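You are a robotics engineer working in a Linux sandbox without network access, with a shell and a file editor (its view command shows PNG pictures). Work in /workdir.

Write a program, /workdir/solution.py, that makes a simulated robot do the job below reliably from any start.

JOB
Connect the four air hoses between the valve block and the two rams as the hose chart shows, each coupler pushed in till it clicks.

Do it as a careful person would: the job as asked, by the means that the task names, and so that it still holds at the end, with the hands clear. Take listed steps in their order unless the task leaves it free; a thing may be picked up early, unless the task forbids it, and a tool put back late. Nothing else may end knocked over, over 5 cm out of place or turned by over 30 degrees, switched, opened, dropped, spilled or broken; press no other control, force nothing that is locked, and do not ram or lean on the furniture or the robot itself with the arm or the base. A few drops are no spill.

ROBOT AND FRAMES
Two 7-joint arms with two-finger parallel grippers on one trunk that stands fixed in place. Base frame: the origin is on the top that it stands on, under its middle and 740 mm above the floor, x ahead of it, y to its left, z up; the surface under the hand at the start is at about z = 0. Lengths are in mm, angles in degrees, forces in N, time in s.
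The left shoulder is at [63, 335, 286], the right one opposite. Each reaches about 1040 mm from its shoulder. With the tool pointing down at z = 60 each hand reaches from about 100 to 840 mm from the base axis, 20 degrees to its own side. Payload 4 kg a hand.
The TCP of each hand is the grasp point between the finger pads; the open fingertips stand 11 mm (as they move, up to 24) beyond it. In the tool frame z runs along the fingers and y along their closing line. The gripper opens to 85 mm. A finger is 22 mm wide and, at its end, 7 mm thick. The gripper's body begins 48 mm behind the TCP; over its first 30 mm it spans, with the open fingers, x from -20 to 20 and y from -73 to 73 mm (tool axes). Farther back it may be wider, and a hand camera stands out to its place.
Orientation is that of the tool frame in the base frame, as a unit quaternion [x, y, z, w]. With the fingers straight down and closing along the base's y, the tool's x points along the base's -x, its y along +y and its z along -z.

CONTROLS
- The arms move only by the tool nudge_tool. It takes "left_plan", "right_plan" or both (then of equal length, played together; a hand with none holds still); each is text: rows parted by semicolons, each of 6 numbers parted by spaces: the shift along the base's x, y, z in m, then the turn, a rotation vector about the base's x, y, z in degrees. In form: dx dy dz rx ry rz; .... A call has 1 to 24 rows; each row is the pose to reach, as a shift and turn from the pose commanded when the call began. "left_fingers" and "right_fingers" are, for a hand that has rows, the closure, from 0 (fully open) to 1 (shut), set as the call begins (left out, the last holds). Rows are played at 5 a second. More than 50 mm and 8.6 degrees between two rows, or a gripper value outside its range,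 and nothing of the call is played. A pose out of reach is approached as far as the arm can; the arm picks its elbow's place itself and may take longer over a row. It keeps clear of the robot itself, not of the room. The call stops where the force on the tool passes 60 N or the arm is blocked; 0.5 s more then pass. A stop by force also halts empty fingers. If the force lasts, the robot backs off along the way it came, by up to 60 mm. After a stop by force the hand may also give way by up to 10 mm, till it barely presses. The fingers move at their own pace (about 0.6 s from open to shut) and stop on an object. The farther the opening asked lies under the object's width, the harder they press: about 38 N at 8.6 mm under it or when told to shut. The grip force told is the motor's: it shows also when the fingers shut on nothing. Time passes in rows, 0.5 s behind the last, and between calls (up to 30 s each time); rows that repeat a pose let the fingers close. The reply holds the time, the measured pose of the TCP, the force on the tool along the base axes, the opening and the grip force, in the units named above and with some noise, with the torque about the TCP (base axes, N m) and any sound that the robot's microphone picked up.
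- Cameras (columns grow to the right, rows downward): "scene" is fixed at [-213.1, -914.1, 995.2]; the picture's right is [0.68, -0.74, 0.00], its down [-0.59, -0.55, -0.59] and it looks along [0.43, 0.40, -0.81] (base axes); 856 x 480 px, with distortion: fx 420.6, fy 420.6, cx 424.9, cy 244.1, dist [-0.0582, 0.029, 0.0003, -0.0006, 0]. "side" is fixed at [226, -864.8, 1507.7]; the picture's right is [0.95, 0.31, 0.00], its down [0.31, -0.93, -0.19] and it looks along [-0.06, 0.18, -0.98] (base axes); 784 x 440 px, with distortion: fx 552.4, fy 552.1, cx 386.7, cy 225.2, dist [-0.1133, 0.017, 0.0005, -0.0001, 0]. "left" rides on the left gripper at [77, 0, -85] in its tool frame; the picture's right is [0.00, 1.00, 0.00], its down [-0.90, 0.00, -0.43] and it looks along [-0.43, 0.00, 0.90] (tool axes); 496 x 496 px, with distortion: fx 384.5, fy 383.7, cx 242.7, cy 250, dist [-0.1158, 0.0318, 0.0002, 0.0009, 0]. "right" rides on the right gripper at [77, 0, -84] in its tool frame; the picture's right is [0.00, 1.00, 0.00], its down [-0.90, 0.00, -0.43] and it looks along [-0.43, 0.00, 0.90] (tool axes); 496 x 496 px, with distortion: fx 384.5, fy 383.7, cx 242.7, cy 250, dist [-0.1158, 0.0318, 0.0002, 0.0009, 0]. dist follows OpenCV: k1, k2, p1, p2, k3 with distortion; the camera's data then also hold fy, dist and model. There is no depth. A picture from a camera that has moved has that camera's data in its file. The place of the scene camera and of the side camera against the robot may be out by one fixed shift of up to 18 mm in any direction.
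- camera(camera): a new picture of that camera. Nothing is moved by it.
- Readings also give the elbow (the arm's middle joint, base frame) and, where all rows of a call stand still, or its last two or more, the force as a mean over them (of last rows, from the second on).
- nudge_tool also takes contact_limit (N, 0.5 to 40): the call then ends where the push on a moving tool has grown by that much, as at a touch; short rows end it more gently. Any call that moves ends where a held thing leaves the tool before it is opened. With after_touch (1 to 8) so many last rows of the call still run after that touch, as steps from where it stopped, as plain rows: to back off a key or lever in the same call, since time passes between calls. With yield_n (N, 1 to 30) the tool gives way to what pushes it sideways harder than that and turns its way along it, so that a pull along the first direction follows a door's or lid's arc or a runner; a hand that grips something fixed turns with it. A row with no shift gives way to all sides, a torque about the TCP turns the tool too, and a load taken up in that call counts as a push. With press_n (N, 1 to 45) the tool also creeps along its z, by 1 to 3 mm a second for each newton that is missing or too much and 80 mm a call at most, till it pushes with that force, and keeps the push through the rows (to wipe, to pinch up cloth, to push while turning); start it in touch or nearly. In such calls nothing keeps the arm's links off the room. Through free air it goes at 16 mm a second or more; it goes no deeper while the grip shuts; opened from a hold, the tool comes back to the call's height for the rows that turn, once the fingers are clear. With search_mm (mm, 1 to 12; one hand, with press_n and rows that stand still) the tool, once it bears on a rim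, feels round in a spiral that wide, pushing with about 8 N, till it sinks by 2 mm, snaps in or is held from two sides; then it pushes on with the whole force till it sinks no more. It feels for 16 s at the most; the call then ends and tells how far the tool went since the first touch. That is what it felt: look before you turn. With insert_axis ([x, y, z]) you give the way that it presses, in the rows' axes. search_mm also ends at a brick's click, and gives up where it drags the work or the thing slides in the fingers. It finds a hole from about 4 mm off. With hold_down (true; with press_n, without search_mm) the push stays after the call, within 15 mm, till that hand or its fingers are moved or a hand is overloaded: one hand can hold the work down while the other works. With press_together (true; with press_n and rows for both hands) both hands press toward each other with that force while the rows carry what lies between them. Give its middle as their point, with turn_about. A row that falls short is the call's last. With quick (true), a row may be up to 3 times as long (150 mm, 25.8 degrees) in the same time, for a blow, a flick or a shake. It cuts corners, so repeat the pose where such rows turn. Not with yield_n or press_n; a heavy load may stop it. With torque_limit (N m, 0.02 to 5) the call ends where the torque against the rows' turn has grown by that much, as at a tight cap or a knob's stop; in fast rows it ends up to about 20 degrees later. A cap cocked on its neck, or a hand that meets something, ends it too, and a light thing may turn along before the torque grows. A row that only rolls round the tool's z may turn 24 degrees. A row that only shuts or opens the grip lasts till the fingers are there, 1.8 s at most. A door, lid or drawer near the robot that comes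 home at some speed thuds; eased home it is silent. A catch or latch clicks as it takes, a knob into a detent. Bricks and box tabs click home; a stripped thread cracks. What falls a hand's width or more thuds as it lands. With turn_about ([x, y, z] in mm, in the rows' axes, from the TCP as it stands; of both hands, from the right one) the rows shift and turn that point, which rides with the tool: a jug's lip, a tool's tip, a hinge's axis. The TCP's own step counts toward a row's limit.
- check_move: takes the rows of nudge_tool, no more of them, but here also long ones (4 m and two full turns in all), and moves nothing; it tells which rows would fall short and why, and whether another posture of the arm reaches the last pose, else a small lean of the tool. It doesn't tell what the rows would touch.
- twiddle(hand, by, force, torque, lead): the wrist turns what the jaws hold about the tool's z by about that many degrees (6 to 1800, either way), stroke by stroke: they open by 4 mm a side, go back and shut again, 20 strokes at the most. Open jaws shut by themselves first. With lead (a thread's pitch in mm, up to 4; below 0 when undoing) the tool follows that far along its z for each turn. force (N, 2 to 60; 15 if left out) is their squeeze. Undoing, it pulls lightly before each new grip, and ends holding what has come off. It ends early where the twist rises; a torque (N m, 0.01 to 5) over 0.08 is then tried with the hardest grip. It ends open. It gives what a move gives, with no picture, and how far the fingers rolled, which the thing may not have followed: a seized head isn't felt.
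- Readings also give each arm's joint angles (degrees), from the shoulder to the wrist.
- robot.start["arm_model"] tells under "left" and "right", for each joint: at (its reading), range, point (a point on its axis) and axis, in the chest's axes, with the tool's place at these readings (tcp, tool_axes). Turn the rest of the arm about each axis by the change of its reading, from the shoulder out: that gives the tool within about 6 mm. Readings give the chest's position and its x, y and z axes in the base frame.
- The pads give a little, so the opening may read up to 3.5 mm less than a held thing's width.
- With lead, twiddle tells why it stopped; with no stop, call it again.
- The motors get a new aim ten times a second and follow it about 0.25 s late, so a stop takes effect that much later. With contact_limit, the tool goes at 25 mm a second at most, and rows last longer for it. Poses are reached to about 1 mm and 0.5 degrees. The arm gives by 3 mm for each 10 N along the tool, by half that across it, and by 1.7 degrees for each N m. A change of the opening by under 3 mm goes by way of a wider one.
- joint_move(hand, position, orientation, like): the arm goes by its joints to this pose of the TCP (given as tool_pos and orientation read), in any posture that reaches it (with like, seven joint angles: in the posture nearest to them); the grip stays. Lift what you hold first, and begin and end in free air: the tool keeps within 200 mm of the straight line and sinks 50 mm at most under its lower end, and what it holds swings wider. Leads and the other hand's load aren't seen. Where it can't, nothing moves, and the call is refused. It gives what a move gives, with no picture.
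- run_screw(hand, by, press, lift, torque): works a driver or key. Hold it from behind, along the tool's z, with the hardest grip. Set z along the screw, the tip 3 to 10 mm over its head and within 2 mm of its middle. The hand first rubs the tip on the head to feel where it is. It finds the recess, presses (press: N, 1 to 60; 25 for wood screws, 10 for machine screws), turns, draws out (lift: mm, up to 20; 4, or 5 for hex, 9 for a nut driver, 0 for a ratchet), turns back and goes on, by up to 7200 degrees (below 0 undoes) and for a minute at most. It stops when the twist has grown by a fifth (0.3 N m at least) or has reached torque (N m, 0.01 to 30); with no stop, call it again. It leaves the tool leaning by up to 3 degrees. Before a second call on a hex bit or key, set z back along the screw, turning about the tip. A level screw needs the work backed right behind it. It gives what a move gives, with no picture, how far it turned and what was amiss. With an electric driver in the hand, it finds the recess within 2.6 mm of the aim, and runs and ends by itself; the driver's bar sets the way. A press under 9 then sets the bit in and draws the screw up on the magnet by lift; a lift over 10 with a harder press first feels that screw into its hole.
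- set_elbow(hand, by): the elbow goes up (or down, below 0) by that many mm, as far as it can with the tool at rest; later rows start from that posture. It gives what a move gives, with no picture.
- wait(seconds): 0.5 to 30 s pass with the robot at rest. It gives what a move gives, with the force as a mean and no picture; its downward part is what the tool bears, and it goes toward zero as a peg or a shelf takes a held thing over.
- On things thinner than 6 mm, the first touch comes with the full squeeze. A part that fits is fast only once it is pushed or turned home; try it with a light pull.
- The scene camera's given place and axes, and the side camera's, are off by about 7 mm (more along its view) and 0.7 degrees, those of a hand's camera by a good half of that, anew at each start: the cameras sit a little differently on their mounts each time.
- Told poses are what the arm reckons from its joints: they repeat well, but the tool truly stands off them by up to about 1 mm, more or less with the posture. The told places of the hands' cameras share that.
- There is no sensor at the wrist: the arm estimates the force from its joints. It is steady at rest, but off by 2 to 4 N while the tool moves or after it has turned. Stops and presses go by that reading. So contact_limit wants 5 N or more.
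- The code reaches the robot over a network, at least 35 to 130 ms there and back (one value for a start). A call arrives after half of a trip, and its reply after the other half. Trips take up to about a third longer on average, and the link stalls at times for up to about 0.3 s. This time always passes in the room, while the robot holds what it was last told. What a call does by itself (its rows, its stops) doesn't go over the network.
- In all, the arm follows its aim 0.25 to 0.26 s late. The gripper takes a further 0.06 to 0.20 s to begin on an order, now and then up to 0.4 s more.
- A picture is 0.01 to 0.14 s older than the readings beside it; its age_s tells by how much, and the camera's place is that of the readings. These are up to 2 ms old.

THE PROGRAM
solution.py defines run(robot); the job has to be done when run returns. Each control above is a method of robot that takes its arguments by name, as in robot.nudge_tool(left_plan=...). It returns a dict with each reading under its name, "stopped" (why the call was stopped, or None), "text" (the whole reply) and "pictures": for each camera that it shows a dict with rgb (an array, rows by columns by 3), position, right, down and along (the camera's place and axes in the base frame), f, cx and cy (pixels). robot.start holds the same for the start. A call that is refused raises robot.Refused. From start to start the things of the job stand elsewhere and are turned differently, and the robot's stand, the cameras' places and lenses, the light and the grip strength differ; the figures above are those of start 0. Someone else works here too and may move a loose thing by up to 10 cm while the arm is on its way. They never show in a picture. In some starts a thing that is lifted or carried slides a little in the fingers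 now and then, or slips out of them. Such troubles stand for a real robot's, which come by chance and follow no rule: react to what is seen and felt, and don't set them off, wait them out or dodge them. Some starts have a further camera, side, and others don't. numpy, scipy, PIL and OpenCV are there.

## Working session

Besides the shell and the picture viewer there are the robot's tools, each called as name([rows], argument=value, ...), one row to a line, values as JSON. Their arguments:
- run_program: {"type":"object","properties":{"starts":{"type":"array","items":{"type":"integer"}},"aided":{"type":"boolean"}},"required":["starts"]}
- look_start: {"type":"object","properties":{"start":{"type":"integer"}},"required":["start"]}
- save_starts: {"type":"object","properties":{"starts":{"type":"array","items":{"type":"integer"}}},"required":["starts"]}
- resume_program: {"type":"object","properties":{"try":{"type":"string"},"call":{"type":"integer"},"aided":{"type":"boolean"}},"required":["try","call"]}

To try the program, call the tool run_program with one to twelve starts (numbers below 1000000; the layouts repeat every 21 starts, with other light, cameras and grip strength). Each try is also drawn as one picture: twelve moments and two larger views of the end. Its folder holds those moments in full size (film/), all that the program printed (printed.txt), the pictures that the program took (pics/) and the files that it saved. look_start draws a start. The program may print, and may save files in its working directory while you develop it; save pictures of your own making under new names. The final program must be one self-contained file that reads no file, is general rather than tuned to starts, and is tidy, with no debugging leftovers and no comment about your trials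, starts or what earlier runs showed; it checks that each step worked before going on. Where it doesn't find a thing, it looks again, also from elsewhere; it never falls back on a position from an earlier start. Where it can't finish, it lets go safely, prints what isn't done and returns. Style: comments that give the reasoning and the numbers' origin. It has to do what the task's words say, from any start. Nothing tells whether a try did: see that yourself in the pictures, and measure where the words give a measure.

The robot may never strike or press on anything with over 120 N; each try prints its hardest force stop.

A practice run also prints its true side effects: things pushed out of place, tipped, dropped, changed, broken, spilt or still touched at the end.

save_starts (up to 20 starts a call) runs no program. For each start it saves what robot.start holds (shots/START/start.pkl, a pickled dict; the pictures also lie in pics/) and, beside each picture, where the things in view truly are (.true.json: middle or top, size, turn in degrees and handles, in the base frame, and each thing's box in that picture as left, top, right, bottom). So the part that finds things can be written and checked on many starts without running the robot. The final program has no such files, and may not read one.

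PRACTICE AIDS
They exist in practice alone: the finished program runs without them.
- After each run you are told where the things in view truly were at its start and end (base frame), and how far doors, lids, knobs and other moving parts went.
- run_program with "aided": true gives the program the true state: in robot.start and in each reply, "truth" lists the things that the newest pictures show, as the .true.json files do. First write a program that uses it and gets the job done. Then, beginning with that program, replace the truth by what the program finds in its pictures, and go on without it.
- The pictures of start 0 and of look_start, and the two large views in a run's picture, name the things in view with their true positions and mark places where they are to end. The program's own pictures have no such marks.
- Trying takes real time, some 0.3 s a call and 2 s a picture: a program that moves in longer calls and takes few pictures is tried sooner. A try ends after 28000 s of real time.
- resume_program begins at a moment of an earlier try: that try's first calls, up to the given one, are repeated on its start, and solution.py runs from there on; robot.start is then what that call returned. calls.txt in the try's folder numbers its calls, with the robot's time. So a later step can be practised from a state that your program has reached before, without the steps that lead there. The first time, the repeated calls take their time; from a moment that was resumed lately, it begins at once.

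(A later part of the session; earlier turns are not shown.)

```bash
cd /workdir; cat src/00_head.py src/10_view.py src/20_find.py
```

```text
"""Connect the four air hoses of the filler air module as its hose chart shows.

The arm nearest to the module does the job; the other one is parked.  The
program finds the chart and the module, reads which colour belongs to which
port, measures the ports with the hand camera (which calibrates that camera as
well) and then plugs in one coupler after the other: look, grip from above,
carry, aim by the camera, push till it clicks, and try it with a light pull.

Lengths are in mm, angles in degrees, forces in N.  The table top is z = 0.
"""
import collections
import contextlib
import copy
import functools
import itertools

import cv2
import numpy as np
from scipy import ndimage
from scipy.optimize import approx_fprime, least_squares
from scipy.spatial import cKDTree
from scipy.spatial.transform import Rotation

UP = np.array([0.0, 0.0, 1.0])
COLOURS = ("blue", "green", "orange", "yellow")

# The module, triangulated with the hand camera.  Its frame has the origin on the table under the
# middle of the port face, x into that face, y to the left along it.
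PORT_NAMES = ("dose ram A", "dose ram B", "valve 1", "valve 2", "valve 3", "valve 4",
              "nozzle ram A", "nozzle ram B")
PORT_Y = np.array([232.0, 147.5, 67.5, 22.5, -22.5, -67.5, -147.5, -232.0])
PORT_Z = 40.0
MODULE_BOXES = np.array([  # low corner, high corner
    [[-3, -310, 0], [62, 310, 11]],      # base plate
    [[0, -91, 0], [50, 91, 77]],         # valve block
    [[26, -80, 0], [48, 80, 101]],       # solenoids with their override buttons
    [[0, 128, 0], [56, 252, 80]],        # dose ram
    [[0, -252, 0], [56, -128, 80]],      # nozzle ram
    [[15, -285, 0], [42, 285, 56]],      # piston rods and nuts
], float)

# The chart is an A3 sheet that leans back on a stand behind the module: its lean, the rough place of
# its lower edge (x, z), and how far left of its middle it draws the ports.
CHART_LEAN, CHART_FOOT = np.radians(30.0), (95.0, 106.0)
CHART_PORTS = np.array([172.0, 110.0, 51.0, 17.0, -17.0, -51.0, -110.0, -172.0])


# ------------------------------------------------------------------ geometry

def heading(yaw):
    """The level unit vector that points along this yaw."""
    a = np.radians(yaw)
    return np.array([np.cos(a), np.sin(a), 0.0])


def yaw_of(vector):
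    return float(np.degrees(np.arctan2(vector[1], vector[0])))


def wrap(angle):
    return (angle + 180.0) % 360.0 - 180.0


def turned(axes, angles):
    return Rotation.from_euler(axes, angles, degrees=True).as_matrix()


def unit(vectors):
    return vectors / (np.linalg.norm(vectors, axis=-1, keepdims=True) + 1e-9)


def axes_of(poses):
    """Forward, left and up of poses (x, y, z, yaw, pitch, roll); pitch > 0 lifts the nose."""
    return turned("ZXY", np.asarray(poses, float)[..., [3, 5, 4]] * [1, 1, -1])


def pose_from(place, axes):
    yaw, roll, pitch = Rotation.from_matrix(axes).as_euler("ZXY", degrees=True)
    return np.r_[place, yaw, -pitch, roll]


def around(poses, points):
    """Points given in the frame of each pose, as points in space."""
    poses = np.asarray(poses, float)
    return poses[..., None, :3] + np.asarray(points, float) @ np.swapaxes(axes_of(poses), -1, -2)


class Frame:
    """A frame that stands on the table."""

    def __init__(self, x, y, yaw):
        self.origin, self.yaw = np.array([x, y, 0.0]), float(yaw)
        self.axes = turned("z", yaw)

    def world(self, points):
        return np.asarray(points, float) @ self.axes.T + self.origin

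    def local(self, points):
        return (np.asarray(points, float) - self.origin) @ self.axes


def on_chart(left, up):
    """Places on the chart's sheet as points in the module's frame."""
    left, up = np.broadcast_arrays(np.asarray(left, float), np.asarray(up, float))
    return np.stack([CHART_FOOT[0] + up * np.sin(CHART_LEAN), left,
                     CHART_FOOT[1] + up * np.cos(CHART_LEAN)], -1)


# ------------------------------------------------------------------ pictures

class View:
    """One picture, white-balanced, with its camera."""

    def __init__(self, picture):
        self.place = np.array(picture["position"], float)
        u, _, vt = np.linalg.svd(np.array([picture[k] for k in ("right", "down", "along")], float))
        self.axes = u @ vt
        self.lens = np.array([[picture["f"], 0, picture["cx"]],
                              [0, picture.get("fy", picture["f"]), picture["cy"]], [0, 0, 1.0]])
        self.dist = np.array(picture.get("dist", np.zeros(5)), float)
        self.rgb = self.balanced(np.asarray(picture["rgb"], np.float32))

    @staticmethod
    def balanced(rgb):
        """Most of any picture is grey steel, wall or floor, so its commonest tint is the cast."""
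        pixels = rgb[::4, ::4].reshape(-1, 3)
        usable = (pixels.min(1) > 35) & (pixels.max(1) < 245)
        if usable.sum() < 200:
            return rgb
        tint = np.log(pixels[usable] / pixels[usable][:, 1:2])
        cast = np.zeros(3)
        for width in (0.5, 0.2, 0.1):
            near = np.abs(tint - cast).max(1) < width
            if near.any():
                cast = np.median(tint[near], 0)
        return rgb * np.exp(cast.mean() - cast).astype(np.float32)

    def maps(self):
        return colour_maps(self.rgb)

    def corrected(self, error):
        """The same picture with the camera shifted (mm) and turned (degrees) in its own axes."""
        view = copy.copy(self)
        view.place = self.place + error[:3] @ self.axes
        view.axes = Rotation.from_rotvec(error[3:], degrees=True).as_matrix() @ self.axes
        return view

    def seen_from(self, pose):
        """The same picture with the camera given in the frame of a pose."""
        view = copy.copy(self)
        view.place, view.axes = (self.place - pose[:3]) @ axes_of(pose), self.axes @ axes_of(pose)
        return view

    def project(self, points):
        """Pixels of points; those behind or far beside the camera land outside the picture."""
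        p = (np.asarray(points, float) - self.place) @ self.axes.T
        depth = np.maximum(p[..., 2], 1e-3)
        x, y = np.clip(p[..., 0] / depth, -3, 3), np.clip(p[..., 1] / depth, -3, 3)
        r = np.minimum(x * x + y * y, 2.0)
        k1, k2, p1, p2, k3 = self.dist
        gain = 1 + r * (k1 + r * (k2 + r * k3))
        return np.stack([
            self.lens[0, 0] * (x * gain + 2 * p1 * x * y + p2 * (r + 2 * x * x)) + self.lens[0, 2],
            self.lens[1, 1] * (y * gain + 2 * p2 * x * y + p1 * (r + 2 * y * y)) + self.lens[1, 2]], -1)

    def rays(self, pixels):
        pixels = np.asarray(pixels, float)
        if pixels.size == 0:
            return np.zeros((0, 3))
        flat = cv2.undistortPoints(pixels.reshape(-1, 1, 2), self.lens, self.dist).reshape(-1, 2)
        return (np.c_[flat, np.ones(len(flat))] @ self.axes).reshape(pixels.shape[:-1] + (3,))

    def at_height(self, pixels, z):
        """Where the pixels' rays come down to a height; far away if they do not."""
        rays = self.rays(pixels)
        return self.place + rays * ((z - self.place[2]) / np.minimum(rays[..., 2:], -1e-3))

    def inside(self, pixels, border=0):
        rows, columns = self.rgb.shape[:2]
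        return ((pixels >= border) & (pixels <= np.array([columns, rows]) - 1 - border)).all(-1)

    def sample(self, image, points):
        """Values of an image of this view at points in space; 0 outside of it."""
        return sample(image, self.project(points))


def sample(image, pixels):
    flat = np.asarray(pixels, np.float32).reshape(-1, 2)
    padded = np.zeros((-(-len(flat) // 1024) * 1024, 2), np.float32)  # remap wants a 2-D map
    padded[:len(flat)] = flat
    values = cv2.remap(image, padded.reshape(-1, 1024, 2), None, cv2.INTER_LINEAR)
    return values.reshape((-1,) + image.shape[2:])[:len(flat)].reshape(pixels.shape[:-1] + image.shape[2:])


def ramp(value, low, high):
    return np.clip((value - low) / (high - low), 0.0, 1.0)


def colour_maps(rgb):
    """For each hose colour and for brass, how much each pixel looks like it (0 to 1)."""
    hue, saturation, value = cv2.split(cv2.cvtColor(rgb / 255.0, cv2.COLOR_RGB2HSV))
    # Hue, its tolerance and the least saturation, as the hand cameras show them.  Brass (saturation
    # 0.57) has the hue of the yellow plastic (0.78), so the brass map takes in that plastic too.
    paints = {"blue": (207, 22, 0.4), "green": (130, 38, 0.28), "orange": (14, 16, 0.42),
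              "yellow": (46, 12, 0.61), "brass": (43, 14, 0.32)}
    return {name: (ramp(tolerance - np.abs(wrap(hue - middle)), -3, 3) * ramp(value, 0.08, 0.16)
                   * ramp(saturation - least, -0.09, 0.09)) for name, (middle, tolerance, least) in paints.items()}


# ------------------------------------------------------------------ the module, roughly

def tones(rgb):
    """Lightness and blueness, the two things that tell the module's painted parts apart."""
    logs = np.log(np.asarray(rgb, np.float32) + 20)
    return np.stack([logs.mean(-1), 1.5 * (logs[..., 2] - logs[..., 0])], -1)


@functools.cache
def module_pattern():
    """Points, outward normals and tones of the module and of the table before it."""
    # Rough colours will do: they are only compared by correlation.
    blue, black, grey, steel = (35, 80, 135), (38, 38, 42), (135, 138, 145), (120, 118, 115)
    front, top = (-1, 0, 0), (0, 0, 1)
    block, caps = np.linspace(-84, 84, 10), np.array([137, 158, 222, 243])
    solenoids = [-72, -52, -32, -12, 18, 38, 58, 74]
    patches = [([0], block, [18, 30, 50, 70], front, blue), ([4, 22], block, [77], top, blue),
               ([26], solenoids, [88], front, black), ([36], solenoids, [99], top, black),
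               ([0], -caps, [18, 40, 70], front, black), ([6, 28, 48], -caps, [79], top, black),
               ([0], caps, [18, 70], front, grey), ([6, 48], caps, [79], top, grey),
               ([-20, -45], np.linspace(-260, 260, 18), [0], top, steel),
               ([8, 28, 50], [-300, -275, 275, 300], [11], top, steel)]
    rows = [(point, normal, colour) for xs, ys, zs, normal, colour in patches
            for point in itertools.product(xs, ys, zs)]
    points, normals, colours = (np.array(column, float) for column in zip(*rows))
    return points, normals, tones(colours)


def match_module(view, image, stands):
    """Correlation between the module, set down at each (x, y, yaw), and an image of tones and visibility."""
    points, normals, wanted = module_pattern()
    axes = turned("z", stands[:, 2:])
    placed = np.einsum("kij,nj->kni", axes, points)
    placed[..., :2] += stands[:, None, :2]
    facing = np.clip(np.einsum("kij,nj,kni->kn", axes, normals, unit(view.place - placed)), 0, 1)
    seen = view.sample(image, placed)
    weight = (facing * seen[..., 2])[..., None]
    total = weight.sum(1, keepdims=True) + 1e-6
    a, b = (v - (v * weight).sum(1, keepdims=True) / total for v in (seen[..., :2], wanted[None]))
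    together, spread_a, spread_b = ((weight * v).sum((1, 2)) for v in (a * b, a * a, b * b))
    # A match that is mostly hidden, or much paler than the paint, is no evidence.
    shown = ramp(total[:, 0, 0] / (facing.sum(1) + 1e-6), 0.3, 0.8)
    return shown * together / np.sqrt(np.maximum(spread_a, 0.4 * spread_b) * spread_b + 1e-6)


def find_module(view, hidden, near=np.zeros(3), within=1300.0):
    """The correlation and the frame of the module's best match in a picture.

    The search starts from every blue spot, as if it were the valve block.
    """
    usable = (~hidden).astype(np.float32)
    pixels = np.argwhere(ndimage.binary_opening(view.maps["blue"] * usable > 0.3, np.ones((2, 2))))[:, ::-1]
    spots = np.unique(np.round(view.at_height(pixels, 60.0)[:, :2] / 25), axis=0) * 25
    spots = spots[np.linalg.norm(spots - near[:2], axis=1) < within]
    if not len(spots):
        return 0.0, None
    stands = np.array([[*spot, yaw] for yaw in range(0, 360, 12) for spot in spots])
    pixel_size = np.linalg.norm(np.r_[np.median(spots, 0), 0] - view.place) / view.lens[0, 0]
    offsets = np.array(list(itertools.product((-1, 0, 1), repeat=3)))
    for blur, step, keep in ((9, 10, 40), (6, 6, 12), (4, 3, 4), (3, 1.5, 2), (3, 0.7, 1)):
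        image = np.dstack([cv2.GaussianBlur(tones(view.rgb), (0, 0), blur / pixel_size), usable])
        scores = np.concatenate([match_module(view, image, part)
                                 for part in np.array_split(stands, len(stands) // 1000 + 1)])
        stands = stands[np.argsort(-scores)[:keep]]
        for _ in range(3):
            tries = stands[:, None] + offsets * [step, step, step * 0.4]
            scores = match_module(view, image, tries.reshape(-1, 3)).reshape(len(stands), -1)
            stands = tries[np.arange(len(stands)), scores.argmax(1)]
    return float(scores.max()), Frame(*stands[0])


def module_guesses(view):
    """The three best matches in a picture: the chart's drawing and blue boards match somewhat too."""
    guesses, hidden = [], np.zeros(view.rgb.shape[:2], bool)
    for _ in range(3):
        score, module = find_module(view, hidden)
        if score < 0.5:
            break
        guesses.append((score, module))
        hidden |= module_silhouette(view, module)
    return guesses


def silhouette(view, corners):
    """Mask of the pixels that the hull of these corners covers."""
    mask = np.zeros(view.rgb.shape[:2], np.uint8)
    if ((corners - view.place) @ view.axes[2] > 0).all():
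        cv2.fillConvexPoly(mask, cv2.convexHull(np.round(view.project(corners)).astype(np.int32)), 1)
    return mask.astype(bool)


def module_silhouette(view, module):
    return np.any([silhouette(view, module.world(list(itertools.product(*box.T)))) for box in MODULE_BOXES[1:]], 0)


def open_fingers(view):
    """Mask of the pixels that the open fingers cover in a hand camera's picture."""
    rows, columns = np.indices(view.rgb.shape[:2])
    return (rows > 285) & (np.abs(columns - view.lens[0, 2]) > 118) | (rows > 478)
```

```bash
cd /workdir; cat src/30_ports.py src/35_couplers.py
```

```text
# ------------------------------------------------------------------ ports and chart, exactly

def port_places(module):
    return module.world(np.c_[np.zeros(8), PORT_Y, np.full(8, PORT_Z)])


def see_port(view, module, port, reach):
    """The pixel of a free port's hole, sought within `reach` mm of where it should be, or None.

    Seen square on, a port is a black hole of 7 mm in a brass hexagon of 19 mm.
    """
    centre = port_places(module)[port]
    sight = unit(view.place - centre)
    if -sight @ module.axes[:, 0] < 0.3 or not view.inside(view.project(centre), 14):
        return None
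    step = 0.4
    ticks = np.arange(-round((reach + 15) / step), round((reach + 15) / step) + 1) * step
    left, up = np.meshgrid(ticks, ticks)
    points = centre + left[..., None] * module.axes[:, 1] + up[..., None] * UP
    logs = np.log(view.sample(view.rgb, points) + 15)
    red, warm = logs[..., 0], logs[..., 0] - logs[..., 2]
    radius = np.hypot(*np.meshgrid(*[np.arange(-35, 36) * step] * 2))

    def ring(image, inner, outer):
        kernel = (ramp(radius, inner - 0.3, inner + 0.3) * ramp(-radius, -outer - 0.3, -outer + 0.3)).astype(np.float32)
        return cv2.filter2D(image, -1, kernel / kernel.sum())

    hole = ring(red, 4.6, 8.0) - ring(red, -1, 2.8)
    brass = ring(warm, 5.0, 8.5) - ring(warm, 11.5, 13.5)
    score = np.where(np.hypot(left, up) <= reach, np.minimum(hole, 1.6 * brass), -1)
    row, column = np.unravel_index(score.argmax(), score.shape)
    if score[row, column] < 0.4:
        return None
    # The hole's own edge gives the centre, whatever the brass happens to mirror.
    window = np.hypot(left - left[row, column], up - up[row, column])
    dark, light = np.percentile(red[window < 3], 25), np.percentile(red[(window > 4.6) & (window < 8)], 20)
    weight = ramp(-red, -(0.35 * dark + 0.65 * light), -(0.65 * dark + 0.35 * light) + 1e-3) * (window < 5.2)
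    if light < dark + 0.25 or not 18 < weight.sum() * step ** 2 < 62:
        return None
    return view.project((points * weight[..., None]).sum((0, 1)) / weight.sum())


def fit_module(views, sightings, module):
    """The module's frame and the hand camera's mounting error that explain the ports' pixels.

    sightings are (index of the view, port, pixel).  Also gives each sighting's miss in pixels.
    """
    def misses(x):
        places = port_places(Frame(*x[:3]))
        pixels = [view.corrected(x[3:]).project(places) for view in views]
        return np.reshape([pixels[index][port] - pixel for index, port, pixel in sightings], (-1, 2))

    # The camera's given place is good to about 4 mm and 0.4 degrees, a sighting to 0.7 pixels.
    fit = least_squares(lambda x: np.r_[misses(x).ravel() / 0.7, x[3:6] / 4, x[6:] / 0.4],
                        np.r_[module.origin[:2], module.yaw, np.zeros(6)], loss="soft_l1", f_scale=1.5)
    return Frame(*fit.x[:3]), fit.x[3:], np.linalg.norm(misses(fit.x), axis=1)


def read_chart(view, module):
    """For each colour its two ports, the left one first, or None if the chart is not shown whole.

    The chart draws the ports in a row as they are on the module, and each hose as a line from one
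    to another, so the order of the lines' eight ends is the order of the ports.
    """
    left, up = np.meshgrid(np.arange(330, -331, -1.0), np.arange(0, 300, 1.0))
    pivot = on_chart(0, 100) * [1, 1, 0]
    for turn in (0, 7, -7, 14, -14, 21, -21, 28, -28):  # it need not stand square to the module
        sheet = module.world((on_chart(left, up) - pivot) @ turned("z", turn).T + pivot)
        behind = module.local(view.at_height(view.project(sheet[::10, ::10]), 80.0))[..., 0] > 60
        behind = np.kron(behind, np.ones((10, 10), bool))[:left.shape[0], :left.shape[1]]
        ends = []
        for colour in COLOURS:
            # Of all that is painted in this colour, the line's level stretch is the lowest long thing.
            level = ndimage.binary_opening(behind & (view.sample(view.maps[colour], sheet) > 0.4), np.ones((1, 25)))
            pieces = [left[0, columns] for _, columns in ndimage.find_objects(ndimage.label(level)[0])]
            for piece in [piece for piece in pieces if len(piece) > 40][:1]:
                ends += [(piece.max() - 3, colour), (piece.min() + 3, colour)]
        if len(ends) < 8:
            continue
        places, colours = zip(*sorted(ends, reverse=True))
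        misses = np.polyval(np.polyfit(CHART_PORTS, places, 1), CHART_PORTS) - places
        pairs = {colour: tuple(port for port in range(8) if colours[port] == colour) for colour in COLOURS}
        # Every hose has to join one port of the valve block to one of a ram.
        if np.abs(misses).max() < 10 and all(sum(2 <= port <= 5 for port in pair) == 1 for pair in pairs.values()):
            return pairs
    return None


# ------------------------------------------------------------------ couplers

# A coupler, measured in close pictures, as (place along its axis, radius) from the point where it
# is gripped, the middle of its coloured sleeve.  Seated, its collar lies on the port.
SLEEVE = ((-15, 5), (-9, 8), (10, 8))
COLLAR = ((10, 8), (19, 8))
NIPPLE = ((19, 3.5), (30, 3.5), (32, 2))
RADIUS, SEATED, TIP = 8.0, 19.0, 32.0
HOSE_RADIUS = 3.5


def grid_of(*ticks):
    return np.array(list(itertools.product(*ticks)), float)


def coupler_score(view, colour, poses):
    """How well a picture shows a coupler at each pose: the weakest of its marks counts most."""
    own, brass = view.maps[colour], view.maps["brass"]

    def seen(image, along, across):
        values = view.sample(image, around(poses, grid_of(along, across, [0])))
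        return values.reshape(len(poses), len(along), len(across))

    marks = np.array([
        seen(own, (-7, -2, 3, 8), (-5.5, 0, 5.5)).mean((1, 2)),                     # the sleeve
        1 - seen(own, (-7, 0, 7), (-12, 12)).mean((1, 2)),                          # nothing beside it
        1 - seen(own, (-19, -23), (-8, 8)).mean((1, 2)),                            # a neck behind it
        seen(own, (-19, -26, -33, -40, -47), (-5, -2.5, 0, 2.5, 5)).max(2).mean(1),  # the hose goes on
        ramp(seen(brass, (13, 16, 23, 27), (-2.5, 0, 2.5)).mean((1, 2)), 0, 0.7),   # brass before it
        1 - seen(own, (14, 17, 37, 43), (-3, 3)).mean((1, 2))])                     # and no plastic
    whole = view.inside(view.project(around(poses, grid_of((-22, TIP), (-8, 8), [0])))).all(1)
    return whole * (marks.min(0) + 2 * marks.mean(0)) / 3


def spot_couplers(view, colour, height=RADIUS):
    """(score, pose) of the couplers of a colour in a picture, taken to lie level at this height."""
    own = view.maps[colour]
    scale = view.lens[0, 0] / (view.place[2] - height)
    # Blurred by 4 mm a hose keeps 0.62 of its colour and a sleeve 0.95; boards survive far more blur.
    thick, broad = (cv2.GaussianBlur(own, (0, 0), blur * scale) for blur in (4, 14))
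    patches, count = ndimage.label((thick > 0.74) & (broad < 0.7))
    found = []
    for pixel in ndimage.center_of_mass(patches > 0, patches, range(1, count + 1)):
        poses = grid_of((-6, -3, 0, 3, 6), (-6, -3, 0, 3, 6), [0], range(0, 360, 12), [0], [0])
        poses[:, :3] += view.at_height(np.array([pixel[::-1]]), height)
        best = poses[coupler_score(view, colour, poses).argmax()]
        poses = best + grid_of(np.arange(-3, 4), np.arange(-3, 4), [0], np.arange(-9, 10, 3), [0], [0])
        scores = coupler_score(view, colour, poses)
        if scores.max() > 0.75:
            found.append((float(scores.max()), poses[scores > scores.max() - 0.01].mean(0)))
    return found


def coverage(view, pose, profile, pixels, softness):
    """How much of each pixel a turned part of a coupler covers."""
    angles = np.radians(np.arange(0, 360, 20))
    rims = [(along, radius * np.cos(a), radius * np.sin(a)) for along, radius in profile for a in angles]
    outline = view.project(around(pose, rims))
    hull = outline[cv2.convexHull(outline.astype(np.float32), returnPoints=False)[:, 0]]
    normals = unit((np.roll(hull, -1, 0) - hull)[:, ::-1] * [1, -1])
    outside = (pixels @ normals.T - (hull * normals).sum(1)).max(1)
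    return ramp(-outside, -softness, softness)


def fit_coupler(views, colour, guess, spreads):
    """The coupler's pose that best explains the pictures, and the mean misfit (0 to 1) that is left.

    spreads tell how well x, y, z, yaw and pitch of the guess are known.
    """
    window = grid_of(np.arange(-16, 38, 0.7), np.arange(-12.6, 12.7, 0.7), [0])

    def misfits(x, samples, softness):
        pose, parts = np.r_[x, 0], []
        for view, pixels, own, brass in samples:
            sleeve, collar, nipple = (coverage(view, pose, part, pixels, softness) for part in (SLEEVE, COLLAR, NIPPLE))
            metal = np.maximum(collar, nipple)
            if (view.place - pose[:3]) @ axes_of(pose)[:, 0] > COLLAR[0][0]:  # seen from the front
                sleeve = sleeve * (1 - metal)
            else:
                metal = metal * (1 - sleeve)
            # Brass mirrors dark things too, so its outline counts for less than the plastic's.
            parts += [(sleeve - own)[window[:, 0] < 19], 0.4 * (metal - brass * (1 - own))[window[:, 0] > 4]]
        return np.concatenate(parts)

    def residuals(x, samples, softness):
        return np.r_[misfits(x, samples, softness), (x - guess[:5]) / spreads]

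    x = np.array(guess[:5], float)
    for softness in (5.0, 1.5):  # pixels; the blurred round widens the basin
        samples = []
        for view in views:
            pixels = view.project(around(np.r_[x, 0], window))
            own, brass = (sample(cv2.GaussianBlur(view.maps[name], (0, 0), softness / 2), pixels)
                          for name in (colour, "brass"))
            samples.append((view, pixels, own, brass))
        x = least_squares(residuals, x, lambda x, *more: approx_fprime(x, residuals, 0.1, *more), args=(samples, softness),
                          x_scale=[1, 1, 1, 3, 3], max_nfev=15, ftol=1e-4).x
    return np.r_[x, 0], float(np.abs(misfits(x, samples, softness)).mean())


def measure_coupler(views, colour, guess):
    """The pose of the coupler nearest to a guess, from two close pictures; None if they do not show one."""
    sights = []
    for view in views:
        poses = [pose for _, pose in spot_couplers(view, colour, guess[2])]
        sights += sorted(poses, key=lambda pose: np.linalg.norm(pose[:2] - guess[:2]))[:1]
    # Seen flat from behind a coupler hides its brass and is not spotted; then the fit starts from the guess.
    if len(sights) == 2 and np.linalg.norm(sights[0][:2] - sights[1][:2]) < 30:
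        # It may lie on other hoses or droop over the table's edge: its height is where the two lines
        # of sight come closest.
        heights = np.arange(-40.0, 70.0)[:, None]
        a, b = (view.place + (sight[:3] - view.place) * (heights - view.place[2]) / (sight[2] - view.place[2])
                for view, sight in zip(views, sights))
        best = (np.linalg.norm(a - b, axis=1) + 0.08 * np.abs(heights[:, 0] - RADIUS)).argmin()
        guess = np.r_[(a[best] + b[best]) / 2, sights[0][3:]]
    pose, misfit = fit_coupler(views, colour, guess, [8, 8, 3, 10, 2])
    if abs(pose[2] - RADIUS) < 3:  # on the table, which is known better than the pictures tell
        pose, misfit = fit_coupler(views, colour, np.r_[pose[:2], RADIUS, pose[3], 0, 0], [8, 8, 0.02, 10, 0.05])
    return pose if misfit < 0.15 else None


def short_of_seat(views, colour, seat):
    """How far before its seat a coupler sticks in a port; inf if the pictures show none there."""
    pose, misfit = fit_coupler([view.seen_from(seat) for view in views], colour, np.zeros(6), [10, 0.3, 0.3, 1, 1])
    return -pose[0] if misfit < 0.12 and -4 < -pose[0] < TIP - SEATED else np.inf


def spot_handles(points, anchor):
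    """(pose, lead) of places where a hose lies flat, `lead` mm short of an end that points away from anchor."""
    handles = []
    for centre in np.unique(np.round(points[:, :2] / 20), axis=0) * 20:
        near = points[np.linalg.norm(points[:, :2] - centre, axis=1) < 20, :2]
        offsets = points[:, :2] - near.mean(0)
        distances = np.linalg.norm(offsets, axis=1)
        # A raised stretch falls on different places in different pictures, and so looks broad.
        spreads, axes = np.linalg.eigh(np.cov(np.vstack([offsets[distances < 20], np.zeros((2, 2))]).T))
        way = axes[:, 1] * np.sign(axes[:, 1] @ (near.mean(0) - anchor[:2]))
        lead = distances[(distances < 190) & (offsets @ way > 0.6 * distances)].max(initial=0) - TIP
        pose = np.r_[near.mean(0), RADIUS, yaw_of(way), 0, 0]
        if (spreads[0] < 3.5 ** 2 and spreads[1] > 9.5 ** 2 and 35 < lead < 145
                and all(np.linalg.norm(pose[:2] - other[:2]) > 20 for other, _ in handles)):
            handles.append((pose, lead))
    return handles


def measure_handle(view, colour, guess):
    """The pose of a hose near a guess, from a close picture taken along it; None if it is not there."""
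    along, across = np.arange(-15, 16, 3), np.arange(-18, 18.1, 0.5)
    points = around(guess, grid_of(along, across, [HOSE_RADIUS - RADIUS]))
    seen = view.sample(view.maps[colour], points).reshape(len(along), -1)
    widths = 0.5 * seen.sum(1)
    if widths.min() < HOSE_RADIUS or np.median(widths) > 4 * HOSE_RADIUS:
        return None
    slope, offset = np.polyfit(along, seen @ across / seen.sum(1), 1)
    return np.r_[around(guess, [[0, offset, 0]])[0], guess[3] + np.degrees(np.arctan(slope)), 0, 0]
```

```bash
cd /workdir; cat src/40_kin.py src/50_arm.py
```

```text
# ------------------------------------------------------------------ the arm's postures

# A hand pose is (x, y, z, yaw, pitch, roll).  x, y, z is the grip point, where the axis of a held
# coupler runs between the pads: the nearly shut fingertips stand 23.5 mm beyond the TCP, and a
# coupler of 8 mm radius lies on the table, so it is held by their last 7 mm.  yaw is the way the
# coupler points and the hand camera looks; pitch > 0 points the fingers that way too; roll turns
# the hand about the coupler.
GRIP_DEPTH = 17.0
FINGERS_DOWN = np.diag([-1.0, 1.0, -1.0])
CAMERA_PLACE = np.array([77.0, 0.0, -85.0])  # tool axes

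# Balls (x, y, z, radius; tool axes) that cover the nearly shut gripper, its camera and the wrist,
# as seen from the other hand.
HAND_BALLS = np.array(
    [[0, side * y, z, r] for side in (1, -1)
     for y, z, r in ((16, 10, 11), (20, -12, 14), (28, -32, 16), (40, -55, 20), (49, -76, 21))]
    + [[0, 0, -68, 20], [-41, 0, -106, 24], [78, 0, -103, 27], [60, 25, -153, 24], [60, -25, -153, 24]]
    + [[0, 0, z, r] for z, r in ((-118, 40), (-155, 40), (-195, 40), (-235, 42), (-275, 46))], float)
LINK_RADIUS = 50.0
# The trunk's post and its leaning pole (two ends and a radius each), from the pictures.  The robot
# refuses moves that come near the pole's upper part, so that is taken thicker.
POST = [((0, 0, 0), (0, 0, 120), 48), ((20, 0, 120), (-110, 0, 120), 32), ((-20, 0, 130), (-108, 0, 300), 25),
        ((-108, 0, 300), (-420, 0, 900), 90)]


def tool_axes(poses):
    return axes_of(poses) @ FINGERS_DOWN


def tool_place(poses):
    return np.asarray(poses, float)[..., :3] - GRIP_DEPTH * tool_axes(poses)[..., 2]


def pose_of(place, axes):
    return pose_from(place + GRIP_DEPTH * axes[:, 2], axes @ FINGERS_DOWN)


def backed_off(pose, distance):
    """The pose drawn back along the fingers."""
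    return np.r_[pose[:3] - distance * tool_axes(pose)[:, 2], pose[3:]]


def view_pose(target, distance, yaw, tilt, roll=0.0):
    """The pose whose camera sees a target from a distance, looking `tilt` ahead of straight down."""
    sight = 16.0  # degrees off the fingers' direction: the middle of what the fingers leave free
    axes = tool_axes([0, 0, 0, yaw, tilt - sight, roll])
    camera = target - distance * axes @ [-np.sin(np.radians(sight)), 0, np.cos(np.radians(sight))]
    return pose_of(camera - axes @ CAMERA_PLACE, axes)


def densify(waypoints):
    """Poses at most 25 mm and 7 degrees apart along a path, and which of them are its waypoints."""
    poses, marks = [np.asarray(waypoints[0], float)], [0]
    for goal in np.asarray(waypoints[1:], float):
        step = goal - poses[-1]
        count = int(np.ceil(max(np.linalg.norm(step[:3]) / 25, np.abs(step[3:]).max() / 7, 1)))
        poses.extend(np.linspace(poses[-1], goal, count + 1)[1:])
        marks.append(len(poses) - 1)
    return np.array(poses), marks


def spin(axis, angles):
    """Rotation matrices about y (axis 1) or z (axis 2) for an array of angles."""
    cos, sin = np.cos(np.radians(angles)), np.sin(np.radians(angles))
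    i, j = (axis + 1) % 3, (axis + 2) % 3
    matrices = np.zeros(np.shape(angles) + (3, 3))
    matrices[..., axis, axis] = 1
    matrices[..., i, i] = matrices[..., j, j] = cos
    matrices[..., i, j], matrices[..., j, i] = -sin, sin
    return matrices


def zyz_angles(matrices):
    """Both triples of joint angles with which a roll-pitch-roll joint makes these rotations."""
    first = np.degrees(np.stack([np.arctan2(matrices[..., 1, 2], matrices[..., 0, 2]),
                                 np.arccos(np.clip(matrices[..., 2, 2], -1, 1)),
                                 np.arctan2(matrices[..., 2, 1], -matrices[..., 2, 0])], -1))
    return first, wrap(first * [1, -1, 1] + [180, 0, 180])


def segment_distance(points, a, b):
    a, b = np.asarray(a, float), np.asarray(b, float)
    along = ((points - a) * (b - a)).sum(-1) / ((b - a) ** 2).sum(-1)
    return np.linalg.norm(points - a - np.clip(along, 0, 1)[..., None] * (b - a), axis=-1)


def box_distance(points, boxes):
    outside = np.maximum(boxes[:, 0] - points[..., None, :], points[..., None, :] - boxes[:, 1])
    return np.linalg.norm(np.maximum(outside, 0), axis=-1).min(-1)


Run = collections.namedtuple("Run", "cost poses postures marks")  # marks: which poses are the waypoints


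class Body:
    """An arm as shoulder, elbow and wrist, and what it has to keep clear of.

    The real joints are offset by up to 13 mm, which is left out: the postures found here only
    tell joint_move which of its own to take.
    """

    SWIVELS = np.radians(np.arange(-84, 85, 6))  # of the elbow, from straight up

    def __init__(self, start, hand):
        model = start["arm_model"][hand]
        points, axes, now = (np.array(model[key], float) for key in ("point", "axis", "at"))
        chest = np.array(start["chest position"], float)
        self.shoulder = np.r_[points[0, :2], points[1, 2]] @ np.array(start["chest axes"]) + chest
        self.upper, self.fore = np.linalg.norm(points[3] - points[1]), np.linalg.norm(points[5] - points[3])
        self.wrist = np.linalg.norm(np.array(model["tcp"]) - points[5])
        # The two arms count their rolling joints in opposite senses.
        links = [UP, points[3] - points[1], points[5] - points[3], np.array(model["tcp"]) - points[5]]
        self.signs = np.ones(7)
        self.signs[::2] = [np.sign(axis @ link) for axis, link in zip(axes[::2], links)]
        self.limits = np.array(model["range"], float)
        self.limits += np.array([[7, -7]] * 3 + [[22, -3], [7, -7], [5, -5], [7, -7]])  # room for the left-out offsets
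        self.column = (self.shoulder * [1, 1, 0], self.shoulder, LINK_RADIUS)
        self.module = None
        self.rods = list(POST)
        self.random = np.random.default_rng(0)

    def chain(self, joints):
        """Elbow, wrist, TCP and tool axes of postures."""
        a = np.moveaxis(np.asarray(joints, float) * self.signs, -1, 0)
        upper = spin(2, a[0]) @ spin(1, a[1]) @ spin(2, a[2])
        fore = upper @ spin(1, a[3])
        tool = fore @ spin(2, a[4]) @ spin(1, a[5]) @ spin(2, a[6] + 180)
        elbow = self.shoulder + self.upper * upper[..., 2]
        wrist = elbow + self.fore * fore[..., 2]
        return elbow, wrist, wrist + self.wrist * tool[..., 2], tool

    def as_rods(self, joints):
        """This arm as an obstacle for the other one."""
        elbow, wrist, place, _ = self.chain(joints)
        return [self.column, (self.shoulder, elbow, LINK_RADIUS + 15), (elbow, wrist, LINK_RADIUS + 15), (wrist, place, 110)]

    def room_around(self, centres, radii, spare):
        """How far balls stay from all that is fixed; the module may be neared up to `spare`."""
        room = np.min([segment_distance(centres, a, b) - r for a, b, r in self.rods], 0) - 15
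        if self.module is None:
            return (np.minimum(room, centres[..., 2] - 375) - radii).min(-1)
        local = self.module.local(centres)
        x, y, z = np.moveaxis(local, -1, 0)
        # The chart stands 70 mm or more behind the port face and up to 100 mm aside; a wall is behind it.
        over_sheet = (62 - x) * np.cos(CHART_LEAN) + (z - CHART_FOOT[1]) * np.sin(CHART_LEAN)
        chart = np.max([62 - x, over_sheet, np.abs(y) - 310, z - 365], 0) - 10 - spare
        # Beyond the hoses' area stand other things: none higher than the chart, but for trolleys past the table's end.
        unknown = np.minimum(np.maximum(np.minimum(680 - np.abs(y), x + 560), z - 365), y + 720)
        module = box_distance(local, MODULE_BOXES) - spare
        return (np.min([room, chart, 320 - x, unknown, module], 0) - radii).min(-1)

    def hand_room(self, place, tool, spare):
        centres = place[..., None, :] + HAND_BALLS[:, :3] @ np.swapaxes(tool, -1, -2)
        column = segment_distance(centres, *self.column[:2]) - LINK_RADIUS - 15
        return np.minimum(self.room_around(centres, HAND_BALLS[:, 3], spare), (column - HAND_BALLS[:, 3]).min(-1))

    def arm_room(self, elbow, wrist, place, tool):
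        fractions = np.array([[0.0], [0.33], [0.66], [1.0]])
        links = np.concatenate([elbow[..., None, :] + fractions * (end - elbow)[..., None, :]
                                for end in (wrist, (self.shoulder + elbow) / 2)], -2)
        hand = place[..., None, :] + HAND_BALLS[:, :3] @ np.swapaxes(tool, -1, -2)
        own = segment_distance(hand, self.shoulder, elbow[..., None, :]) - HAND_BALLS[:, 3] - LINK_RADIUS - 12
        room = np.minimum(self.room_around(links, LINK_RADIUS, 20), links[..., 2].min(-1) - 190)
        return np.minimum(room, own.min(-1))

    def brushes_chart(self, upper):
        """How likely (0 to 1) the upper arm touches the chart when it points these ways.

        A column in the chart's row stands about 90 mm from the sheet's edge, and the link bulges
        by 77 mm at the shoulder: it touches once it points within 60 degrees of the chart's stand.
        """
        if self.module is None or self.module.local(self.shoulder)[0] < 0:
            return 0.0
        return ramp(upper @ unit(self.module.world([250, 0, 245]) - self.shoulder), 0.4, 0.6)

    def reachable(self, poses, spare=1.0):
        """A quick first test of poses: the wrist within the elbow's range, the hand clear."""
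        tool, place = tool_axes(poses), tool_place(poses)
        span = np.linalg.norm(place - self.wrist * tool[..., 2] - self.shoulder, axis=-1)
        far, near = np.sqrt(self.upper ** 2 + self.fore ** 2
                            + 2 * self.upper * self.fore * np.cos(np.radians(self.limits[3])))
        return (span > near) & (span < far) & (self.hand_room(place, tool, spare) > 0)

    def postures(self, poses):
        """For each pose all postures (elbow swivels x shoulder and wrist branches) and their strain."""
        tool, place = tool_axes(poses), tool_place(poses)
        wrist = place - self.wrist * tool[..., 2]
        span = np.linalg.norm(wrist - self.shoulder, axis=-1)[:, None, None]
        line = (wrist - self.shoulder)[:, None] / span
        high = unit(UP - line * line[..., 2:])
        out = np.cos(self.SWIVELS)[:, None] * high + np.sin(self.SWIVELS)[:, None] * np.cross(line, high)
        along = (span ** 2 + self.upper ** 2 - self.fore ** 2) / (2 * span)
        elbow = self.shoulder + along * line + np.sqrt(np.maximum(self.upper ** 2 - along ** 2, 1)) * out
        z, fore = unit(elbow - self.shoulder), unit(wrist[:, None] - elbow)
        y = unit(np.cross(z, fore))
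        upper = np.stack([np.cross(y, z), y, z], -1)
        bend = np.degrees(np.arccos(np.clip((z * fore).sum(-1), -1, 1)))
        rest = np.swapaxes(upper @ spin(1, bend), -1, -2) @ tool[:, None] @ spin(2, 180.0)
        joints = np.concatenate([np.concatenate([shoulder, bend[..., None], hand], -1)
                                 for shoulder in zyz_angles(upper) for hand in zyz_angles(rest)], 1) * self.signs
        room = self.arm_room(*np.broadcast_arrays(elbow, wrist[:, None], place[:, None]), tool[:, None])
        slack = np.minimum(joints - self.limits[:, 0], self.limits[:, 1] - joints)
        # Straight moves near a joint's end or with a straight wrist make the robot swing its elbow.
        strain = (np.tile(self.SWIVELS ** 2 + ramp(-room, -40, 0) ** 2 + 8 * self.brushes_chart(z), 4)
                  + (ramp(-slack[..., [0, 2, 4, 6]], -25, 0) ** 2).sum(-1)
                  + 3 * ramp(-np.abs(joints[..., 5]), -22, -8) ** 2)
        # The ports are measured with the shoulder bent forward; bent over backward, the hand is 2 mm off.
        strain += 4 * ramp(-joints[..., 1], 0, 50)
        return joints, np.where((slack.min(-1) > 0) & (np.tile(room, 4) > 0), strain, np.inf)

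    def can_take(self, poses):
        """For each pose, whether some posture takes it."""
        poses = np.asarray(poses, float)
        able = self.reachable(poses)
        if able.any():
            able[able] = np.isfinite(self.postures(poses[able])[1]).any(1)
        return able

    def plan(self, waypoints, joints_now, from_here=False, spare=1.0):
        """The least strained run of postures along a path (dynamic programming).

        Gives a Run or None.  With from_here it has to begin at the present posture; else the way
        to its beginning only adds to the cost.
        """
        poses, marks = densify(waypoints)
        if not self.reachable(poses[1:] if from_here else poses, spare).all():
            return None
        joints, strain = self.postures(poses)
        if from_here:
            joints[0], strain[0] = joints_now, np.r_[0.0, np.full(strain.shape[1] - 1, np.inf)]
        states = [np.flatnonzero(np.isfinite(row)) for row in strain]
        if min(map(len, states)) == 0:
            return None
        cost = strain[0, states[0]] + np.abs(joints[0, states[0]] - joints_now).sum(-1) / 80
        parents = []
        for k in range(1, len(poses)):
            step = np.abs(joints[k, states[k], None] - joints[k - 1, states[k - 1]])
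            total = np.where(step.max(-1) < 28, cost + (step ** 2).sum(-1) / 900, np.inf)
            parents.append(total.argmin(1))
            cost = total.min(1) + strain[k, states[k]] * (1.0 if k in marks else 0.15)
            if not np.isfinite(cost).any():
                return None
        chosen = [int(cost.argmin())]
        for parent in reversed(parents):
            chosen.insert(0, parent[chosen[0]])
        return Run(float(cost.min()), poses, np.array([joints[k, states[k][i]] for k, i in enumerate(chosen)]), marks)

    def way_is_free(self, way):
        """Whether the empty hand can go straight through joint space from each posture to the next."""
        for leg, (a, b) in enumerate(zip(way, way[1:])):
            fraction = np.linspace(0, 1, int(np.abs(b - a).max() / 4) + 3)
            elbow, wrist, place, tool = self.chain(a + fraction[:, None] * (b - a))
            # Keep 25 mm from the module and above the hoses' bows, except as close as start and goal are.
            room = np.min([self.hand_room(place, tool, 25.0), self.arm_room(elbow, wrist, place, tool),
                           place[:, 2] - 105], 0)
            excused = ((leg == 0) * min(room[0], 0) * ramp(-fraction, -0.4, -0.1)
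                       + (leg == len(way) - 2) * min(room[-1], 0) * ramp(fraction, 0.6, 0.9))
            if (room < excused - 1).any():
                return False
        return True

    def route(self, a, b, direct):
        """Postures to pass on a free way from a to b, b included; None if none is found."""
        if direct and self.way_is_free([a, b]):
            return [b]
        random = self.random
        for count, spread in ((1, 12), (1, 30), (2, 25), (2, 45), (3, 45)):
            fractions = np.sort(random.uniform(0.1, 0.9, (150, count, 1)), 1)
            # Leaning the shoulder back and opening the elbow lifts the hand, which is what mostly helps.
            detours = random.normal([0, -0.6, 0, -0.6, 0, 0, 0], [1, 0.7, 0.7, 0.7, 0.4, 0.6, 0.3], (150, count, 7))
            vias = np.clip(a + fractions * (b - a) + spread * detours, *self.limits.T)
            vias[..., 5] = np.copysign(np.maximum(np.abs(vias[..., 5]), 30), vias[..., 5])  # no halt with a straight wrist
            ways = sorted(([a, *via, b] for via in vias), key=lambda way: np.abs(np.diff(way, axis=0)).max(1).sum())
            for way in filter(self.way_is_free, ways):
                return way[1:]
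        return None

    def strays(self, a, b, poses=None):
        """How far (mm, degrees) the tool leaves these poses, or else its straight line, on a joint move."""
        _, _, place, tool = self.chain(np.linspace(a, b, 12 if poses is None else len(poses)))
        if poses is None:
            sink = min(place[0, 2], place[-1, 2]) - place[:, 2].min()
            return max(segment_distance(place, place[0], place[-1] + 1e-3).max(), 4 * sink), 0.0
        turn = Rotation.from_matrix(tool @ np.swapaxes(tool_axes(poses), -1, -2)).magnitude()
        return np.linalg.norm(place - tool_place(poses), axis=1)[1:].max(), np.degrees(turn[1:].max())


# ------------------------------------------------------------------ driving an arm

class Setback(Exception):
    """A step did not work; the job goes on from a fresh look."""


class Arm:
    """One arm of the robot: its moves, its readings and its camera."""

    def __init__(self, robot, hand):
        self.robot, self.hand = robot, hand
        self.body = Body(robot.start, hand)
        self.camera_error = np.zeros(6)
        self.heard = set()
        self.take(robot.start)
        self.aim = self.pose

    def take(self, reply):
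        def read(name):
            return np.array(reply[f"{self.hand}_{name}"], float)

        self.pose = pose_of(read("tool_pos"), Rotation.from_quat(read("orientation")).as_matrix())
        self.joints, self.force, self.width = read("joint angles"), read("contact_force"), float(read("width"))
        self.stopped = reply["stopped"]
        for line in reply["text"].splitlines():
            if line.startswith("heard:"):
                self.heard.update(line.replace(",", " ").split()[1:])
        if self.stopped:
            self.aim = self.pose  # a stop makes the measured pose the commanded one

    def look(self, calibrated=True):
        view = View(self.robot.camera(camera=self.hand)["pictures"][self.hand])
        return view.corrected(self.camera_error) if calibrated else view

    def line(self, goal, speed=200.0, opening=None, rest=0, **options):
        """Move straight to a pose at a speed (mm/s) and stay there for `rest` rows."""
        if opening is not None:
            options[f"{self.hand}_fingers"] = float(1 - opening / 85)
        while True:
            shift = tool_place(goal) - tool_place(self.aim)
            turn = Rotation.from_matrix(tool_axes(goal) @ tool_axes(self.aim).T).as_rotvec(degrees=True)
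            count = int(np.ceil(max(np.linalg.norm(shift) / (speed / 5), np.linalg.norm(turn) / 7, 1)))
            fractions = np.minimum(np.arange(1, count + rest + 1) / count, 1)[:24]
            rows = fractions[:, None] * np.r_[shift / 1000, turn]
            aim = pose_of(tool_place(self.aim) + fractions[-1] * shift,
                          Rotation.from_rotvec(rows[-1, 3:], degrees=True).as_matrix() @ tool_axes(self.aim))
            plan = "; ".join(" ".join(f"{value:.5f}" for value in row) for row in rows)
            try:
                self.take(self.robot.nudge_tool(**{f"{self.hand}_plan": plan}, **options))
            except self.robot.Refused as refusal:
                raise Setback(f"a move was refused ({refusal})") from refusal
            if not self.stopped:
                self.aim = aim
            if self.stopped or fractions[-1] == 1:
                return not self.stopped

    def set_fingers(self, opening):
        # Four rows and the pause after them outlast the gripper's delay and its stroke.
        self.line(self.aim, opening=opening, rest=3)

    def swing(self, joints, pose=None):
        """One joint move to a posture, ending exactly at `pose` if that is given; False if it is refused."""
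        if pose is None:
            pose = pose_of(*self.body.chain(joints)[2:])
        try:
            reply = self.robot.joint_move(hand=self.hand, position=tool_place(pose).tolist(), like=joints.tolist(),
                                          orientation=Rotation.from_matrix(tool_axes(pose)).as_quat().tolist())
        except self.robot.Refused:
            return False
        self.aim = np.array(pose, float)
        self.take(reply)
        if self.stopped:
            raise Setback(f"a move was stopped ({self.stopped})")
        return True

    def travel(self, joints, pose=None):
        """Take the empty hand through free air to a posture; False if it does not get there."""
        for attempt in range(3):  # where the robot refuses a way, it is offered a detour
            way, here = self.body.route(self.joints, joints, direct=attempt == 0), self.joints
            if way is None:
                break
            while way:
                # joint_move refuses a swing of 200 mm from the straight line or a dip of 50 mm.
                if self.body.strays(here, way[0])[0] > 150:
                    way.insert(0, (here + way[0]) / 2)
                    continue
                here = way.pop(0)
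                if not self.swing(here, None if way else pose):
                    break
            else:
                return True
        return False

    def visit(self, choices, like=None):
        """Go to one of these poses, the earlier and the nearer the better; False if none can be taken."""
        choices = np.asarray(choices, float)
        choices = choices[self.body.reachable(choices, spare=25.0)]
        runs = (self.body.plan([pose], self.joints if like is None else like) for pose in choices)
        runs = list(itertools.islice(filter(None, runs), 8))
        best = np.argsort([run.cost + 0.3 * rank for rank, run in enumerate(runs)])[:3]
        return any(self.travel(runs[k].postures[0], runs[k].poses[0]) for k in best)

    def follow(self, poses, postures):
        """Go along planned postures in as few joint moves as keep near the path."""
        at = 0
        while at < len(poses) - 1:
            goal = at + 1
            while goal < len(poses) - 1:
                off, turn = self.body.strays(postures[at], postures[goal + 1], poses[at:goal + 2])
                # High up, there is nothing to touch.
                if off > 12 + 18 * ramp(poses[at:goal + 2, 2].min(), 120, 300) or turn > 12:
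                    break
                goal += 1
            # Where the robot will not go by its joints, it goes straight and picks its elbow's place itself.
            if not self.swing(postures[goal], poses[goal]) and not all(map(self.line, poses[at + 1:goal + 1])):
                raise Setback(f"a move was stopped ({self.stopped})")
            at = goal
```

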